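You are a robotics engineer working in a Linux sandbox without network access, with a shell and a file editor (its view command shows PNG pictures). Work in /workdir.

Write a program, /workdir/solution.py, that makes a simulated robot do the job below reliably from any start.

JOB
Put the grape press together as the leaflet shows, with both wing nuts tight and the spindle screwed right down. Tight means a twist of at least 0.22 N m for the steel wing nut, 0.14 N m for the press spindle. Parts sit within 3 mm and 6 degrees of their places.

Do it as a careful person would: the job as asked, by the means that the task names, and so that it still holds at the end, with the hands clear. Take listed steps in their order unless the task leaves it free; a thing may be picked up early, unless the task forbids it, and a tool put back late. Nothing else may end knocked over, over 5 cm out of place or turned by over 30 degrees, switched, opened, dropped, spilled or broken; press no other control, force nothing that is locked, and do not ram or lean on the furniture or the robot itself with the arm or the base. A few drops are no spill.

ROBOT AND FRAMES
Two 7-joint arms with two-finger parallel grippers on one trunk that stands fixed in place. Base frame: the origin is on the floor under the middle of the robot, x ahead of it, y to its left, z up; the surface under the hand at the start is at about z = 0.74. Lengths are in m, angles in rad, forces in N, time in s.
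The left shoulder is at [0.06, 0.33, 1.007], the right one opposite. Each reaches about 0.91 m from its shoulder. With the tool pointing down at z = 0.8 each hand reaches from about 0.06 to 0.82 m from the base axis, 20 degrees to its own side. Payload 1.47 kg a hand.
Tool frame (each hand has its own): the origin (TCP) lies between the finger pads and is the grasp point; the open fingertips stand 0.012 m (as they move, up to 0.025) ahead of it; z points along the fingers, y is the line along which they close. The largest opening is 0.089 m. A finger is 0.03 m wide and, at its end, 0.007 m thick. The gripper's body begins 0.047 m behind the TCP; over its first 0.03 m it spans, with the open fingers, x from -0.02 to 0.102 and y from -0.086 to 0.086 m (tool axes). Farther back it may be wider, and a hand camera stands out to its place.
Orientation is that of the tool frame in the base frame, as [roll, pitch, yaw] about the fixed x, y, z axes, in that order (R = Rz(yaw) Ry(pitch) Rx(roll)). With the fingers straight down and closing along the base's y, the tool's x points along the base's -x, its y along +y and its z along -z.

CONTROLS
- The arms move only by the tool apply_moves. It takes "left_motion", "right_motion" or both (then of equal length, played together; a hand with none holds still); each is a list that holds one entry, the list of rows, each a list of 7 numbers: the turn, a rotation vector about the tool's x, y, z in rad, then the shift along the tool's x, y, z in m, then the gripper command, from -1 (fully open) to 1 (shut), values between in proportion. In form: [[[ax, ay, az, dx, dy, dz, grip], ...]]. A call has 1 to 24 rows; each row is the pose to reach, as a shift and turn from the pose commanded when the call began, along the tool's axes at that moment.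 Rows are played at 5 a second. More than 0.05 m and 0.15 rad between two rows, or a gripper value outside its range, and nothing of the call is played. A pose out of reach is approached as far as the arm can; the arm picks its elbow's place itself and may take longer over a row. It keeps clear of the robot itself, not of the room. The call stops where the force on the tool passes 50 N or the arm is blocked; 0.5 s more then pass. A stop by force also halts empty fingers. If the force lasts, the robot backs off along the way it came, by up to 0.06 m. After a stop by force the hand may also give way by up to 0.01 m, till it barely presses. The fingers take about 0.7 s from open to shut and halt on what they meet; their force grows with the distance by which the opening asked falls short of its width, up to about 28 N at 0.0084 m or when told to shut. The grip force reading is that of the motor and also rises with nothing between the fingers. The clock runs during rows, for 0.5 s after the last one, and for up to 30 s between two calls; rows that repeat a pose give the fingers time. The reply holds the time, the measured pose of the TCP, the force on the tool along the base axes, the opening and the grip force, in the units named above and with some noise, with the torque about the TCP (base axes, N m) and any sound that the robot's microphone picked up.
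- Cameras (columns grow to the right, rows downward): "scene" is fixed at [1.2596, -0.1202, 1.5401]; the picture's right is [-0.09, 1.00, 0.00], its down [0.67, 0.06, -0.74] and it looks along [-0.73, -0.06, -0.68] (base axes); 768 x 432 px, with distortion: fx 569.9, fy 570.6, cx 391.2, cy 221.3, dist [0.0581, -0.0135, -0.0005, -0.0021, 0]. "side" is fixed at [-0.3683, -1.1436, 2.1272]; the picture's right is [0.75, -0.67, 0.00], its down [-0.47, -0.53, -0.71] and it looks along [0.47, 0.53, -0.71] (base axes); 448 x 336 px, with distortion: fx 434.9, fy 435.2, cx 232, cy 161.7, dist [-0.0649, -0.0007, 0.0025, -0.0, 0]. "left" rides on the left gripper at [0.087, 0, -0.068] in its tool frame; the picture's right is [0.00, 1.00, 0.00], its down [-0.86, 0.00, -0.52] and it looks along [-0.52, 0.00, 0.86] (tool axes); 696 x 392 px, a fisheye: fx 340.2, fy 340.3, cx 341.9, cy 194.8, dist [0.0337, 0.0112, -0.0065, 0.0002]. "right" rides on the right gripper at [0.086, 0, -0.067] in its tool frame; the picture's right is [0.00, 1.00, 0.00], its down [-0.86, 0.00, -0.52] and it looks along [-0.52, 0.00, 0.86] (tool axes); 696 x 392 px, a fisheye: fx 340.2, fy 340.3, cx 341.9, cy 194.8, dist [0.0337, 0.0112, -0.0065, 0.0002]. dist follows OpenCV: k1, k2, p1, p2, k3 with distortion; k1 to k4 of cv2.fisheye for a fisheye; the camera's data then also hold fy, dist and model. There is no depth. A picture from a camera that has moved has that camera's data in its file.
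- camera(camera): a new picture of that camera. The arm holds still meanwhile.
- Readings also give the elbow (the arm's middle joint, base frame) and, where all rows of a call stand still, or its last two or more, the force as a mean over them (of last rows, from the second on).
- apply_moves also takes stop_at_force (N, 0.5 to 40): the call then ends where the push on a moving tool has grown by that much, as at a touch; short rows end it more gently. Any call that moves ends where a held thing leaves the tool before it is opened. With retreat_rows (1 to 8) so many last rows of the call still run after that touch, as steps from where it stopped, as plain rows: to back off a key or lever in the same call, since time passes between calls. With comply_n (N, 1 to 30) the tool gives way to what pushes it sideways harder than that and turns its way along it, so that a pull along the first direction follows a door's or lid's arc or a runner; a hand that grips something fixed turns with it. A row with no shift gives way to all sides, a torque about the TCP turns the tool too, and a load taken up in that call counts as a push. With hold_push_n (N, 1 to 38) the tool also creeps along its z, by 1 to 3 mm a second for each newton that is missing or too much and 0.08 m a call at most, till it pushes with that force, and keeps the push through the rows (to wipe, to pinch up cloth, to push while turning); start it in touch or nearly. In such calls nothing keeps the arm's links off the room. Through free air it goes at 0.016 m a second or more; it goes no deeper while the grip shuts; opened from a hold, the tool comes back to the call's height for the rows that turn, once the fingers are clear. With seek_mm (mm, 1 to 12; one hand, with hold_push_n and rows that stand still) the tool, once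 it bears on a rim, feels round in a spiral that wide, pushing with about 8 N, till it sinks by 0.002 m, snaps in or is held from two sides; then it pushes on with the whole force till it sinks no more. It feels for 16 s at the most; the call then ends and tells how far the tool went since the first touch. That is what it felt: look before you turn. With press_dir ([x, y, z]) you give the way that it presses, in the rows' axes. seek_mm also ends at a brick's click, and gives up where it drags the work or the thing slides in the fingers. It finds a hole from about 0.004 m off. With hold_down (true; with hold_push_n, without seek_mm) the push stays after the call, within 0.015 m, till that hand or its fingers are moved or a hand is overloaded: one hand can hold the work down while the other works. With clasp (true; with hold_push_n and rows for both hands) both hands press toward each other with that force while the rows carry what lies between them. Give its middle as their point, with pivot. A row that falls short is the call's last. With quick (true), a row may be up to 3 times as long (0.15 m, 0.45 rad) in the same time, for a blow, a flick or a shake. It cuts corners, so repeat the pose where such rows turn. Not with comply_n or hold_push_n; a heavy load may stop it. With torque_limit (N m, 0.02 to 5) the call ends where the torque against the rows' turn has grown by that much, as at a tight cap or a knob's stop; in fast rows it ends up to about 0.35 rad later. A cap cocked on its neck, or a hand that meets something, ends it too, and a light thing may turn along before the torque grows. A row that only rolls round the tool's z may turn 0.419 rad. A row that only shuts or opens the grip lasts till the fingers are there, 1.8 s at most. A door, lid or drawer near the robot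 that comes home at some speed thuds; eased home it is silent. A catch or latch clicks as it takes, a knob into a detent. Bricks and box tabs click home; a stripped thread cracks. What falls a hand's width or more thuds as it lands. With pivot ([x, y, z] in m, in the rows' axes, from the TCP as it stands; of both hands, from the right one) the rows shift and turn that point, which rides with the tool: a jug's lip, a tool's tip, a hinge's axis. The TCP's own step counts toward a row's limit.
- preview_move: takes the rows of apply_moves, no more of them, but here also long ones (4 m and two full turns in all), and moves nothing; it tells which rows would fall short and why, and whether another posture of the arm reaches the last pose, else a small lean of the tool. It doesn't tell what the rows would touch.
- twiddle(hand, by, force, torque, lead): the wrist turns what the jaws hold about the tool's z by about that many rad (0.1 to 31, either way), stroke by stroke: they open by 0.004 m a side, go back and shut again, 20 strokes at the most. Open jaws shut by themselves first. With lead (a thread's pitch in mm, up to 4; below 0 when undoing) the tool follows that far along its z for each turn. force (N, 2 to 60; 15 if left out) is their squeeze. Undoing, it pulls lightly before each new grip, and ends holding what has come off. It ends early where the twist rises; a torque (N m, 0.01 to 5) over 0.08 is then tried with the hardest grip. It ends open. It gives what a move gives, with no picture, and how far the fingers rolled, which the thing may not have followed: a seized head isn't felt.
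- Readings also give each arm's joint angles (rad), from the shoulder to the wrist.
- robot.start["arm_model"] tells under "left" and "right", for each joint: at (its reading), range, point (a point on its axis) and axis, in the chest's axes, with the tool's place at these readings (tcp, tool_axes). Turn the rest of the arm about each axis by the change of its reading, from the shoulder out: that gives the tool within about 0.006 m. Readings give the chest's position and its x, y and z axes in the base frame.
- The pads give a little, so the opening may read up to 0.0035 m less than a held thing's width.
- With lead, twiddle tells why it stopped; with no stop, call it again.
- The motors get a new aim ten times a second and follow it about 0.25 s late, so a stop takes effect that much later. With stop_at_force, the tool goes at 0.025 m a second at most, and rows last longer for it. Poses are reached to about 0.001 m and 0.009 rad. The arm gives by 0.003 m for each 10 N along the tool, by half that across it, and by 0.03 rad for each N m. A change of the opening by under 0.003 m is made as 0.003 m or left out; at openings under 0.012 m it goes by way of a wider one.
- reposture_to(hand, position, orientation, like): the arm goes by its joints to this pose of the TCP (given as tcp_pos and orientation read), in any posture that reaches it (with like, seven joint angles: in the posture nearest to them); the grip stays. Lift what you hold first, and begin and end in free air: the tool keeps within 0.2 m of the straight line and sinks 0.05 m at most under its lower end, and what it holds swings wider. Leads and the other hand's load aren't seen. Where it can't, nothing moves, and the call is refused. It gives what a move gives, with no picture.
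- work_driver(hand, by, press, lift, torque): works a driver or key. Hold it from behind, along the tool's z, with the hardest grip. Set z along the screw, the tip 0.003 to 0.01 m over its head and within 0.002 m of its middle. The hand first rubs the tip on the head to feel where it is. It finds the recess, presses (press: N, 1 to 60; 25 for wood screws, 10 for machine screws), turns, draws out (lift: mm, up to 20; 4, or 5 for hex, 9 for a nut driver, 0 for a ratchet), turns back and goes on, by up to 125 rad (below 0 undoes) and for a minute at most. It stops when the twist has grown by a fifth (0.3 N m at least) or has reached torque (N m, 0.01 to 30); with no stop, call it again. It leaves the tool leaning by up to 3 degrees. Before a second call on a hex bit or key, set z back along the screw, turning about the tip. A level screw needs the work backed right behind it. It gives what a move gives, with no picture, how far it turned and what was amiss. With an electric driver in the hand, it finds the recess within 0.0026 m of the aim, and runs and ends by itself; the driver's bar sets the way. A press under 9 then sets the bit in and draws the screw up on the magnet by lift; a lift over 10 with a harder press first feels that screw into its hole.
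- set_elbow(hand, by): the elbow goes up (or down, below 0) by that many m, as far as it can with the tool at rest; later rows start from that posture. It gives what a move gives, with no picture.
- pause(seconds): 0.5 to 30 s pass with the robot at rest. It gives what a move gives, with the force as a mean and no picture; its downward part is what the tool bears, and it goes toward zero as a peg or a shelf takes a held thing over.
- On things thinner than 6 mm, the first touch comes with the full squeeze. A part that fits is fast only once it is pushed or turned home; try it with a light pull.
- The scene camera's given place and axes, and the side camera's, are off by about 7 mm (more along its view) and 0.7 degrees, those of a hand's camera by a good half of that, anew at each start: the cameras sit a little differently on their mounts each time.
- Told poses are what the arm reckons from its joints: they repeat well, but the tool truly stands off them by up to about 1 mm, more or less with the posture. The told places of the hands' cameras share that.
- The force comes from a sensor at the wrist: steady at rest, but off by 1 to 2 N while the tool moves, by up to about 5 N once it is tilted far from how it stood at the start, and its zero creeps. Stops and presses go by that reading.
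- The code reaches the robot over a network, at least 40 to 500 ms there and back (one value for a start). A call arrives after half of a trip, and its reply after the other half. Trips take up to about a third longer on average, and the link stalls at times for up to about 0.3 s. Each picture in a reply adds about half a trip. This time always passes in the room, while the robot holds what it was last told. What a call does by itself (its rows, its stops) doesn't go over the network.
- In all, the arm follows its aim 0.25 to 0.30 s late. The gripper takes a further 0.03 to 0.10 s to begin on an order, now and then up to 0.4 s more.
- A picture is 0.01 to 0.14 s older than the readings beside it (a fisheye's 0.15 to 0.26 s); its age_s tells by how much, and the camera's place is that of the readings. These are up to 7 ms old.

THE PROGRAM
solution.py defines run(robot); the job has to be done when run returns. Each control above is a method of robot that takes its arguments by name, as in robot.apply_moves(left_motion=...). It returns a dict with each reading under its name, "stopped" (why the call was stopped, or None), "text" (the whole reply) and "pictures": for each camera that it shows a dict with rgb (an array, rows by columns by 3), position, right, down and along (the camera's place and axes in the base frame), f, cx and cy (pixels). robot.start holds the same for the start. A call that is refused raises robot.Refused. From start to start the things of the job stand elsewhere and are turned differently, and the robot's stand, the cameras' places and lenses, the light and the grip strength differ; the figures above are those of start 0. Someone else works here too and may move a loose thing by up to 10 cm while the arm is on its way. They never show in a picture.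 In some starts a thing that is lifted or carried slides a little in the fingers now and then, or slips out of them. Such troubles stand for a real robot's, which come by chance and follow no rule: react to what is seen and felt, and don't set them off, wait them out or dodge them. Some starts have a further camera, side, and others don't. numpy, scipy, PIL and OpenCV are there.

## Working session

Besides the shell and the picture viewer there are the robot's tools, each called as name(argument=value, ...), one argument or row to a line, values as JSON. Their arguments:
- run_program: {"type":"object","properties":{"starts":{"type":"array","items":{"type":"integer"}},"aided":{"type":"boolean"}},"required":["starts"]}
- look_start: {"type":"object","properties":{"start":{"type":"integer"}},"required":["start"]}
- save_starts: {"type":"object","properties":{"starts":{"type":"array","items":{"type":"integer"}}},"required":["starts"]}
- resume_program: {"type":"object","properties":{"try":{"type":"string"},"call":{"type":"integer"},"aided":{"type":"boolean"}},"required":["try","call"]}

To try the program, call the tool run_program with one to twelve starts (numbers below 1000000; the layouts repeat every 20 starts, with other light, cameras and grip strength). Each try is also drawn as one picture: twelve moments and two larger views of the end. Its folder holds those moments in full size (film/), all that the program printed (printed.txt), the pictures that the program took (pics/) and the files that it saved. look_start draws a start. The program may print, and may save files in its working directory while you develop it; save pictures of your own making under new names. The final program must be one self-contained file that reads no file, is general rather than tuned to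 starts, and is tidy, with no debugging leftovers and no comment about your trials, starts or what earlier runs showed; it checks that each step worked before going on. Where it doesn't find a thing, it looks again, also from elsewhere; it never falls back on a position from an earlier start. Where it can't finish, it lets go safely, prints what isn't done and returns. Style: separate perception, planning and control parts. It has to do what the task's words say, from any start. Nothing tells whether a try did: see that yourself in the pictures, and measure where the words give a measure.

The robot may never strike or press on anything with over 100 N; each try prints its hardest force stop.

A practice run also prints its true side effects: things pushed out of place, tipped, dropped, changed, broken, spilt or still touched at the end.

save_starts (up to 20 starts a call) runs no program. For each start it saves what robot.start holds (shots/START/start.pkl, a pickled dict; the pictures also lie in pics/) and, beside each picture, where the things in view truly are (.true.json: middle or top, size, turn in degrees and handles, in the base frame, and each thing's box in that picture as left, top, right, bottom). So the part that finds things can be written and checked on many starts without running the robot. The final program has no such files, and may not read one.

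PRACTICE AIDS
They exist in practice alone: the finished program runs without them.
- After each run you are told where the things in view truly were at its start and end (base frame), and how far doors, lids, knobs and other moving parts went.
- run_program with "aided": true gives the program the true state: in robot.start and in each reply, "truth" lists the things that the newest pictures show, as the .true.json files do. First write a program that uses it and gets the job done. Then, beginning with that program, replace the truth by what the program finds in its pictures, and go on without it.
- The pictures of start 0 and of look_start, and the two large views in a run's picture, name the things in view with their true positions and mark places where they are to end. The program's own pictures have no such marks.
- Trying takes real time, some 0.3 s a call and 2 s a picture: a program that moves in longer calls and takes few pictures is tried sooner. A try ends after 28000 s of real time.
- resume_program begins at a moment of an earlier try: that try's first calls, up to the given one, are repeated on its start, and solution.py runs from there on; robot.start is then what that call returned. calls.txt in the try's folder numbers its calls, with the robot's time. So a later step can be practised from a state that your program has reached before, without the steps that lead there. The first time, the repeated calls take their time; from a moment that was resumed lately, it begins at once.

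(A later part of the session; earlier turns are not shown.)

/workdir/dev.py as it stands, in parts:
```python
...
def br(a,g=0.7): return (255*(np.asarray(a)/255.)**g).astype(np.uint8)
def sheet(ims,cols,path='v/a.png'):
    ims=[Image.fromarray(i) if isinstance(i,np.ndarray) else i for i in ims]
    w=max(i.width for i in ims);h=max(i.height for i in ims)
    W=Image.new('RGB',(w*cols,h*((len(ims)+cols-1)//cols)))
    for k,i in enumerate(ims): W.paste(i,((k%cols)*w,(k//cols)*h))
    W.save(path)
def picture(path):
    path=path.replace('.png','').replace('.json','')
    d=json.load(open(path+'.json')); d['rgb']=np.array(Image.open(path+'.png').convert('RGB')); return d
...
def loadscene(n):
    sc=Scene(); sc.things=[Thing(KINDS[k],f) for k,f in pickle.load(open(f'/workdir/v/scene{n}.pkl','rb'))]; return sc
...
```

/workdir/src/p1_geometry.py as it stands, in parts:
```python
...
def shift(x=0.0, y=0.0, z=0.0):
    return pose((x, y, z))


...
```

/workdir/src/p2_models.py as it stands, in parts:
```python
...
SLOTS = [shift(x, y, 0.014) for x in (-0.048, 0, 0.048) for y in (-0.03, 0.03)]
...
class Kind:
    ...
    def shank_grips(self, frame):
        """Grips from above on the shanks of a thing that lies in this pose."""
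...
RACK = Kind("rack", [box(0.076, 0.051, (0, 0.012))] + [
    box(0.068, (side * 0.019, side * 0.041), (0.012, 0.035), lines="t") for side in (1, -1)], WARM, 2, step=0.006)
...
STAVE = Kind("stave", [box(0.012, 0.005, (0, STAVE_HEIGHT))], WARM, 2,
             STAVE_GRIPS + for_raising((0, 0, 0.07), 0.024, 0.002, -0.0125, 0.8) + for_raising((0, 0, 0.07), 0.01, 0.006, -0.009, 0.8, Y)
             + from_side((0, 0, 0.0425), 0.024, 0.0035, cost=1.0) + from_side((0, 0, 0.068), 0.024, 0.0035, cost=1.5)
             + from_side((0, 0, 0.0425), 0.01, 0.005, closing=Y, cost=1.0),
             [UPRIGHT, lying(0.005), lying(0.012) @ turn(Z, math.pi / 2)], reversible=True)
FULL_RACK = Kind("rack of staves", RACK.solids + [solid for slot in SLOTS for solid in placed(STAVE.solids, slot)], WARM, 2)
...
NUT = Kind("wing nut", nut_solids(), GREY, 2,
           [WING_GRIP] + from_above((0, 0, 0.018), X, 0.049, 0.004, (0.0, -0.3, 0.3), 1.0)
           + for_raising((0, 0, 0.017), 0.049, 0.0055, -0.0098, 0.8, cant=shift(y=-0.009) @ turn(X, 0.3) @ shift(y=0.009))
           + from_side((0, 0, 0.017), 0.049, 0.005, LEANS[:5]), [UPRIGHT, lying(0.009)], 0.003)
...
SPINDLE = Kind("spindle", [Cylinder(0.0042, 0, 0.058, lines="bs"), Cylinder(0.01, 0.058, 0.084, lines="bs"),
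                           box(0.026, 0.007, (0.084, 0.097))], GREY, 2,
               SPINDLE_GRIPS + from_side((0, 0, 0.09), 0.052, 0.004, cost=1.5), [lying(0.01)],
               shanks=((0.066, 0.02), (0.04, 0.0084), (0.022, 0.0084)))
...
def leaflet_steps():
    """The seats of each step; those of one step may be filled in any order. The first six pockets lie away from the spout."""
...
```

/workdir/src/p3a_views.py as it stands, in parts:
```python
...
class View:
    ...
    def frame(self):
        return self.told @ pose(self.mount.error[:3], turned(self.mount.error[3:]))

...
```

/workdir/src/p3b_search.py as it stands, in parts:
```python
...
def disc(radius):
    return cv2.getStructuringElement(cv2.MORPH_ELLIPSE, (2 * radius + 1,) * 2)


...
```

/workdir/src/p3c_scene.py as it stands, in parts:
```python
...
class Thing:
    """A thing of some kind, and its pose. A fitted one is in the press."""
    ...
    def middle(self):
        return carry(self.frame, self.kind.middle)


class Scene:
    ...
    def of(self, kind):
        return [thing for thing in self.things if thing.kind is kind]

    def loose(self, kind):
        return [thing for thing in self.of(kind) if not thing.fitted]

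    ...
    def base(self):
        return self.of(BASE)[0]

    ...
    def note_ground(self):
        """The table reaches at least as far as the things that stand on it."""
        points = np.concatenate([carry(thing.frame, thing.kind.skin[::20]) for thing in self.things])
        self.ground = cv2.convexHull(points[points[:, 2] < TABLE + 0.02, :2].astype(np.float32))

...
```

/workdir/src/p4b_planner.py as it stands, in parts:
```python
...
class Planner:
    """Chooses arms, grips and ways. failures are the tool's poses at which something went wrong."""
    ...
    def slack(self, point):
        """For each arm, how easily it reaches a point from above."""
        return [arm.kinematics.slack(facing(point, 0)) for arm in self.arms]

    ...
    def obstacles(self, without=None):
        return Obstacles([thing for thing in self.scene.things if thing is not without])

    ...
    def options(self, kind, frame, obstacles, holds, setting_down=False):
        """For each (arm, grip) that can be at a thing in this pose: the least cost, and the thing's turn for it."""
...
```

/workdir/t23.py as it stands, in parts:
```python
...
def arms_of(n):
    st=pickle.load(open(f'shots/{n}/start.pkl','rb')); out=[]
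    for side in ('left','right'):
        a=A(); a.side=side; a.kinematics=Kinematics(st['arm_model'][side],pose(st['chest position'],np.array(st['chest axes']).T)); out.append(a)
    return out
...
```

View /workdir/start0/pics/000_scene.png

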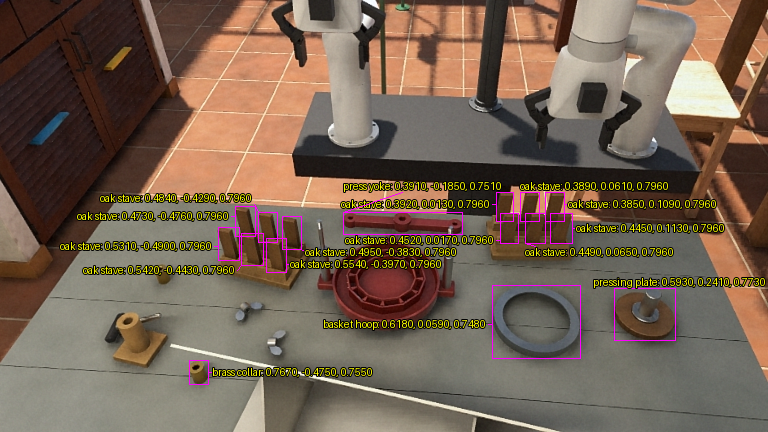

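```bash
cd /workdir && cat > t25.py <<'E'
from t23 import *
n=int(sys.argv[1])
sc=loadscene(n)
for r in sc.of(FULL_RACK): r.kind=RACK; sc.things+=[Thing(STAVE,r.frame@s) for s in SLOTS]
sc.note_ground(); arms=arms_of(n); P=Planner(arms,sc); B=sc.base.frame
print([ (t.kind.name,t.middle.round(3)) for t in sc.things if t.kind is not STAVE])
for step in leaflet_steps()[:6]:
    for seat in step:
        t=sc.loose(seat.kind)[0]; t.frame=B@seat.place; t.fitted=True
for seat in leaflet_steps()[6]+leaflet_steps()[7]:
    goal=B@shift(z=seat.drop)@seat.place
    ob=P.obstacles()
    print(seat.kind.name, goal[:3,3], P.slack(goal[:3,3]), {(a.side,seat.kind.grips.index(g)):round(c,1) for (a,g),(c,_) in P.options(seat.kind,goal,ob,list(itertools.product(arms,seat.grips))).items()})
for t in sc.loose(NUT)+sc.loose(SPINDLE):
    G=t.kind.grips+t.kind.shank_grips(t.frame)
    print(t.kind.name,t.middle,t.frame[2,:3],P.slack(t.middle),{(a.side,G.index(g)):round(c,1) for (a,g),(c,_) in P.options(t.kind,t.frame,P.obstacles(t),list(itertools.product(arms,G))).items()})
for a in arms: print(a.kinematics.shoulder, a.kinematics.length)
E
python3 t25.py 1; python3 t25.py 0
```

```text
[('base', array([ 0.662, -0.098,  0.826])), ('rack', array([ 0.573, -0.383,  0.757])), ('rack', array([0.581, 0.164, 0.757])), ('hoop', array([0.726, 0.134, 0.748])), ('plate', array([0.704, 0.34 , 0.773])), ('yoke', array([ 0.473, -0.019,  0.751])), ('stand', array([ 0.685, -0.453,  0.778])), ('leaflet', array([ 0.93 , -0.005,  0.872])), ('collar', array([ 0.817, -0.306,  0.755])), ('collar', array([ 0.694, -0.586,  0.755])), ('spindle', array([ 0.724, -0.382,  0.75 ])), ('wing nut', array([ 0.811, -0.368,  0.748])), ('wing nut', array([ 0.666, -0.267,  0.753]))]
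wing nut [0.6736 0.0079 0.904 ] [0.0154535457174515, 0.00788453951672563] {}
wing nut [ 0.6737 -0.2041  0.904 ] [-0.10246016221769838, 0.07977357059157486] {('right', 0): np.float64(0.0)}
spindle [ 0.6737 -0.0981  0.865 ] [-0.03135917783503028, 0.059308784993851504] {('left', 0): np.float64(0.4), ('left', 1): np.float64(0.3), ('right', 0): np.float64(0.3), ('right', 1): np.float64(0.4)}
wing nut [ 0.8115 -0.3679  0.7477] [-0.  1.  0.] [-0.3007165518042182, -0.02787903314014395] {}
wing nut [ 0.6662 -0.2667  0.7528] [0. 0. 1.] [-0.1256535662934618, 0.11515057616177993] {('right', 2): np.float64(1.1)}
spindle [ 0.7238 -0.382   0.7498] [0.2096 0.9716 0.1101] [-0.24851491789581504, 0.05874723530759607] {('right', 4): np.float64(1.4), ('right', 6): np.float64(1.8), ('right', 7): np.float64(0.0), ('right', 8): np.float64(1.5), ('right', 10): np.float64(1.6), ('right', 12): np.float64(1.4), ('right', 13): np.float64(0.0), ('right', 14): np.float64(0.6), ('right', 16): np.float64(1.7), ('right', 18): np.float64(1.7), ('right', 19): np.float64(0.0), ('right', 20): np.float64(0.1)}
[0.0601 0.33   1.0072] 0.6488973275035362
[ 0.0599 -0.33    1.0072] 0.6487626544753933
[('base', array([ 0.563, -0.2  ,  0.826])), ('rack', array([0.419, 0.063, 0.757])), ('rack', array([ 0.514, -0.437,  0.757])), ('hoop', array([0.618, 0.059, 0.748])), ('plate', array([0.593, 0.241, 0.773])), ('yoke', array([ 0.391, -0.185,  0.751])), ('stand', array([ 0.722, -0.589,  0.778])), ('leaflet', array([ 0.872, -0.187,  0.872])), ('collar', array([ 0.768, -0.475,  0.755])), ('collar', array([ 0.57 , -0.612,  0.755])), ('spindle', array([ 0.687, -0.605,  0.766])), ('wing nut', array([ 0.637, -0.435,  0.748])), ('wing nut', array([ 0.7  , -0.369,  0.748]))]
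wing nut [ 0.5753 -0.0945  0.904 ] [0.03975603999133126, 0.1375880108489681] {('left', 0): np.float64(0.3), ('right', 0): np.float64(0.0)}
wing nut [ 0.5751 -0.3065  0.904 ] [-0.10800286436752815, 0.18618089139664334] {('right', 0): np.float64(0.0)}
spindle [ 0.5752 -0.2005  0.865 ] [-0.02311474949614034, 0.1816267777343174] {('left', 0): np.float64(0.4), ('left', 1): np.float64(0.3), ('right', 0): np.float64(0.2), ('right', 1): np.float64(0.5)}
wing nut [ 0.6371 -0.4352  0.7477] [-0.  1.  0.] [-0.23392747100747213, 0.1379184401930701] {('right', 6): np.float64(0.7), ('right', 7): np.float64(0.1), ('right', 8): np.float64(1.1), ('right', 9): np.float64(0.2), ('right', 10): np.float64(0.3), ('right', 11): np.float64(0.1)}
wing nut [ 0.6997 -0.3692  0.7477] [ 0.  1. -0.] [-0.22312848122548368, 0.08371579377593952] {('right', 6): np.float64(0.8), ('right', 7): np.float64(0.8), ('right', 8): np.float64(0.8), ('right', 9): np.float64(1.3), ('right', 10): np.float64(1.2), ('right', 11): np.float64(0.8)}
spindle [ 0.6873 -0.6051  0.7659] [-0.0009  0.9194 -0.3934] [-0.401377370813534, 0.039748706900723185] {}
[0.06   0.3301 1.007 ] 0.6487315260517017
[ 0.0598 -0.3299  1.007 ] 0.6489193996170866
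```

```bash
cd /workdir && cat > t26.py <<'E'
from t23 import *
for n in range(20):
    p=picture(f'shots/{n}/pics/000_scene'); a=cv2.GaussianBlur(np.log(p['rgb'].astype(np.float32)+12),(0,0),1); r,g,b=np.moveaxis(a,-1,0)
    K=np.array([[p['f'],0,p['cx']],[0,p.get('fy',p['f']),p['cy']],[0,0,1]]); R=np.array([p['right'],p['down'],p['along']])
    xs,ys=np.meshgrid(np.arange(.3,.9,.003),np.arange(-.6,.6,.003),indexing='ij'); P=np.stack([xs,ys,0*xs+.778],-1).reshape(-1,3)
    uv=cv2.projectPoints((P-p['position'])@R.T,np.zeros(3),np.zeros(3),K,np.array(p.get('dist',[0]*5),float))[0].reshape(*xs.shape,2).astype(np.float32)
    m=cv2.remap(((r-1.5*g+.5*b>.3)&(r-b>.4)).astype(np.float32),uv[...,0],uv[...,1],1)
    s=cv2.filter2D(m,-1,disc(31).astype(np.float32))-.7*cv2.filter2D(m,-1,disc(40).astype(np.float32)); i=np.unravel_index(s.argmax(),s.shape)
    print(n,'%.3f %.3f'%(xs[i],ys[i]), loadscene(n).base.frame[:2,3] if n<12 else '')
k=arms_of(0)[0].kinematics; print(k.hand_length,k.wrist_offset,k.range)
E
python3 t26.py
```

```text
0 0.585 -0.189 [ 0.5752 -0.2005]
1 0.438 0.342 [ 0.6737 -0.0981]
2 0.636 -0.204 [ 0.6246 -0.1999]
3 0.510 -0.180 [ 0.5244 -0.2009]
4 0.621 -0.183 [ 0.6252 -0.2008]
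5 0.633 -0.036 [ 0.6243 -0.051 ]
6 0.558 -0.048 [ 0.5756 -0.0501]
7 0.615 0.003 [0.626  0.0014]
8 0.492 -0.087 [ 0.4744 -0.1501]
9 0.480 -0.132 [ 0.4746 -0.1007]
10 0.582 -0.153 [ 0.5741 -0.1496]
11 0.621 -0.213 [ 0.625  -0.2006]
12 0.540 -0.045 
13 0.582 -0.036 
14 0.618 -0.198 
15 0.672 -0.093 
16 0.648 0.537 
17 0.519 -0.090 
18 0.609 0.006 
19 0.582 -0.039 
0.24687791999911668 0.07599449250182601 [[-3.0543  3.0543]
 [-2.0246  2.0595]
 [-3.0543  3.0543]
 [-0.0524  3.1591]
 [-3.0543  3.0543]
 [-1.6581  3.1067]
 [-3.0543  3.0543]]
```

```bash
cd /workdir && python3 - <<'E'
from dev import *
sheet([br(picture(f'shots/{n}/pics/000_scene')['rgb'])[170:,40:728] for n in (1,15,16,12,13,14,17,18,19,10)],2)
E
```

```text
(no output)
```

View /workdir/v/a.png

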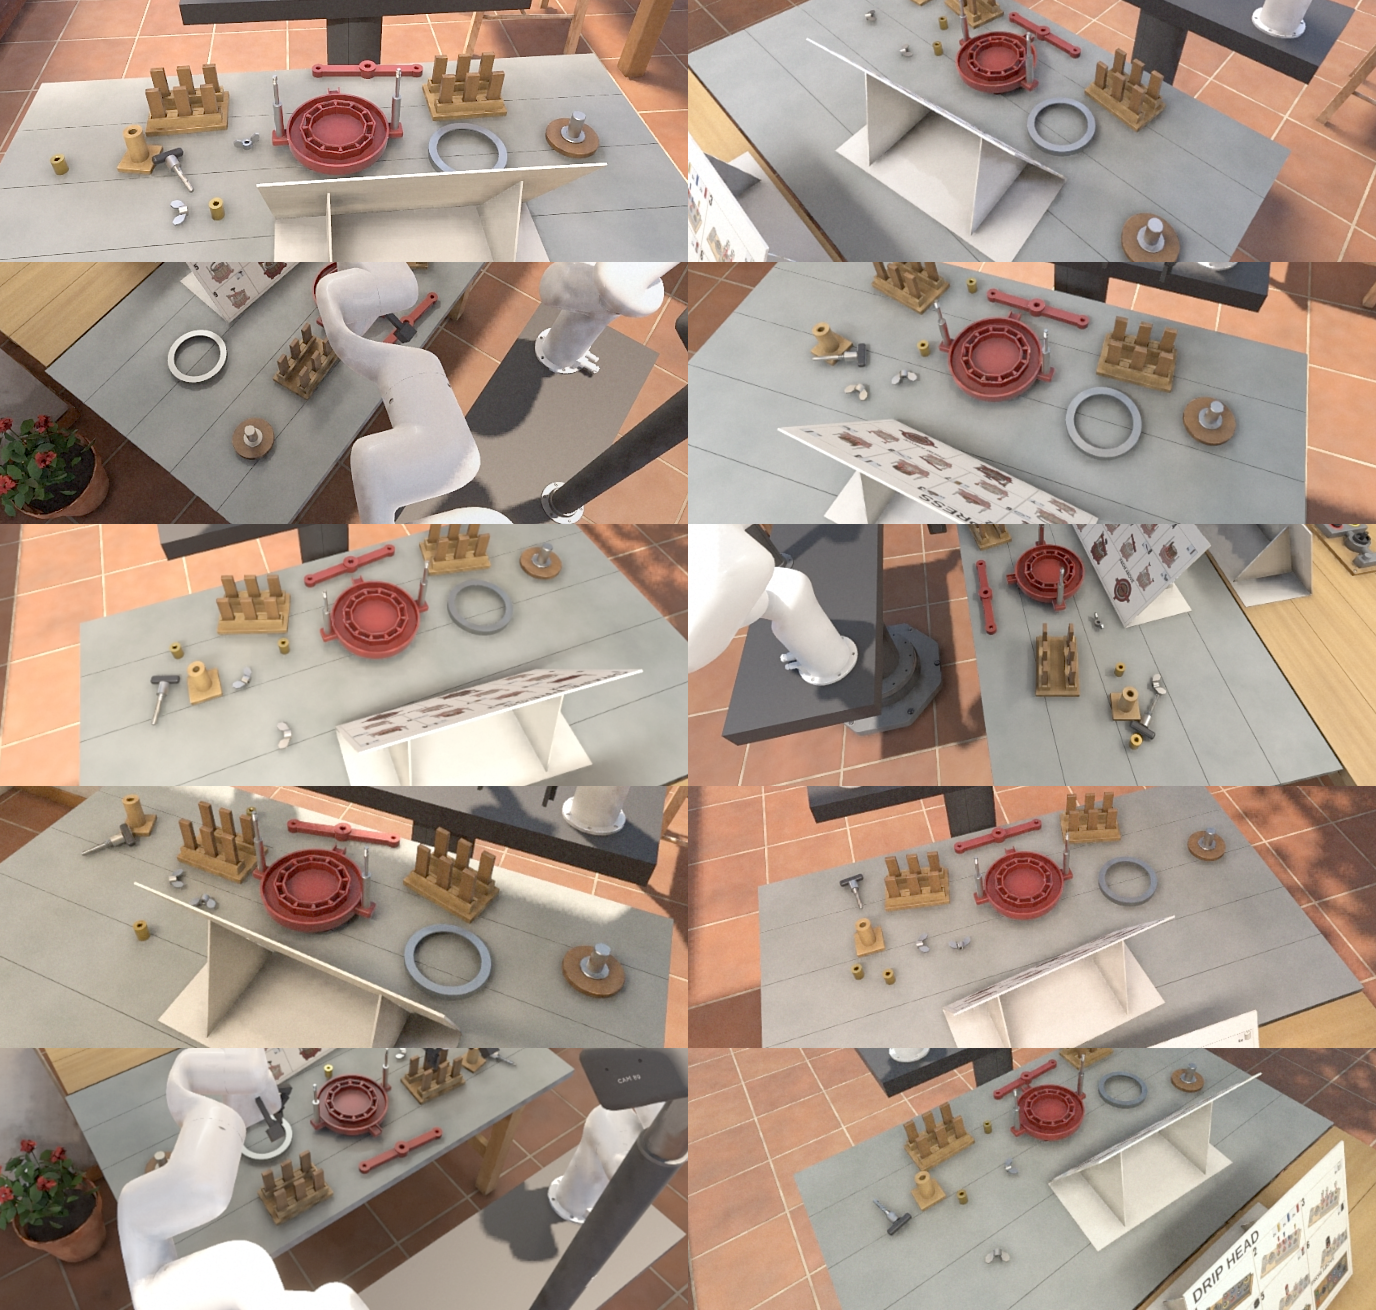

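```bash
cd /workdir && (cat runs/021_start0/notes.txt 2>/dev/null || cat runs/021_start0/printed.txt) | grep -v shut | cut -c1-210 | tail -48; grep -h "left the tool" -r runs/*/printed.txt runs/*/notes.txt | head -3 | cut -c1-400
```

```text
plan 0 True
take spindle right moved [1.184 1.664 0.059] support 0.55
  width 0.0200 force [-0.68 -0.79 -0.16]
  lifted 0.0200 force [-0.7 -0.5 -1.6] [ 0.   -0.12  0.11]
  in hand [-0.361 -0.009 -1.006] [ 0.002 -0.002 -0.001] support 0.89 205
  base moved [-0.204 -0.194 -0.008] support 0.87
  lowered [ 0.579 -0.437  0.275] [-0.4 -0.6 -1.7] None
spindle [[ 0.998 -0.067 -0.015  0.   ]
 [ 0.067  0.998  0.006 -0.001]
 [ 0.014 -0.007  1.     0.119]] 0.9469026548672567
  [405] apply_moves stopped in row 3 (right hand): the force on the tool changed by as muc 
start foot [  0.039  -0.864 118.348] F [ 0.  -1.3 -0.4] T [ 0.05  0.   -0.01] w 0.014 j7 0.14 t 837.3 stopped in row 3 (right hand): the force on the tool changed
turn 0 foot [  1.665  -0.762 117.149] F [ 7.  -1.7 -0.5] T [ 0.12 -0.12  0.04] w 0.014 j7 3.06 t 840.9 None
turn 1 foot [  1.669  -0.887 115.849] F [ 8.3 -1.7 -0.4] T [0.04 0.03 0.04] w 0.014 j7 3.06 t 852.0 None
turn 2 foot [  0.32   -0.679 114.448] F [ 4.6 -2.6 -0.3] T [ 0.06 -0.05  0.04] w 0.014 j7 3.06 t 864.3 None
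turn 3 foot [  0.404  -0.739 113.248] F [ 4.8 -1.7 -0.4] T [0.07 0.02 0.03] w 0.014 j7 3.06 t 876.1 None
turn 4 foot [  0.321  -1.422 111.849] F [ 4.8 -2.3 -0.4] T [ 0.07 -0.01  0.04] w 0.014 j7 3.07 t 888.1 None
turn 5 foot [  0.326  -1.088 110.648] F [ 5.8 -1.1 -0.5] T [0.13 0.04 0.07] w 0.014 j7 3.06 t 900.0 None
turn 6 foot [  0.111  -0.849 108.948] F [ 0.8 -3.3 -0.6] T [ 0.08 -0.01  0.05] w 0.014 j7 3.06 t 911.8 None
  [455] apply_moves stopped in row 7 (right hand): the torque grew by the amount asked; th 
turn 7 foot [ -0.508  -0.85  108.049] F [ 0.5 -2.3 -0.6] T [ 0.04  0.   -0.01] w 0.014 j7 2.70 t 921.9 stopped in row 7 (right hand): the torque grew by the amount
time: 921.9
left_tcp_pos: [0.3959, 0.5485, 1.0829]
left_orientation: [-3.14, 0.002, 0.003]
left_wrist_force: [0.1, 0.0, -1.3]
left_ft_torque: [0.01, 0.0, -0.02]
left_width: 0.0888
left_grip_force: 0.0
left_joint angles: [-0.243, -0.274, -0.284, 1.981, -0.079, 1.426, -0.501]
left_elbow: [0.026, 0.3371, 1.303]
right_tcp_pos: [0.5746, -0.2003, 0.957]
right_orientation: [3.141, -0.004, -2.682]
right_wrist_force: [0.5, -2.3, -0.6]
right_ft_torque: [0.04, 0.0, -0.01]
right_width: 0.014
right_grip_force: 28.0
right_joint angles: [1.129, 0.363, -1.011, 1.794, 0.332, 1.173, 2.697]
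right_elbow: [0.156, -0.231, 1.271]
right joints allow a turn about the tool's z of: [0.698, -5.934]
chest position: [-0.0001, -0.0, 1.007]
chest axes: [[1.0, 0.0, 0.0], [0.0, 1.0, 0.0001], [0.0, -0.0001, 1.0]]
stopped in row 7 (right hand): the torque grew by the amount asked; the commanded pose is now the measured one
  more foot [ -0.511  -0.841 108.049] F [ 0.29 -1.51 -0.55] T [0.07 0.   0.14] w 0.014 j7 2.72 t 923.4 None
  more foot [ -0.414  -0.783 108.048] F [ 0.3  -0.78 -0.59] T [0.08 0.   0.14] w 0.014 j7 2.75 t 924.8 None
  more foot [ -0.41   -0.832 107.949] F [ 0.21 -0.51 -0.51] T [ 0.08 -0.01  0.15] w 0.014 j7 2.77 t 926.2 None
  more foot [ -0.273  -0.887 107.948] F [ 0.1  -0.38 -0.6 ] T [ 0.05 -0.04  0.17] w 0.014 j7 2.80 t 927.6 None
  more foot [ -0.278  -0.878 107.948] F [ 0.27 -0.54 -0.5 ] T [0.06 0.02 0.19] w 0.014 j7 2.83 t 929.0 None
  more foot [ -0.425  -0.776 107.949] F [ 0.3  -0.68 -0.63] T [0.09 0.01 0.21] w 0.014 j7 2.86 t 930.4 None
  [190] apply_moves stopped in row 7 (right hand): the held thing left the tool; the comma 
  [189] apply_moves stopped in row 2 (right hand): the held thing left the tool; the comma 
  [77] apply_moves stopped in row 4 (right hand): the held thing left the tool; the comma 
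```

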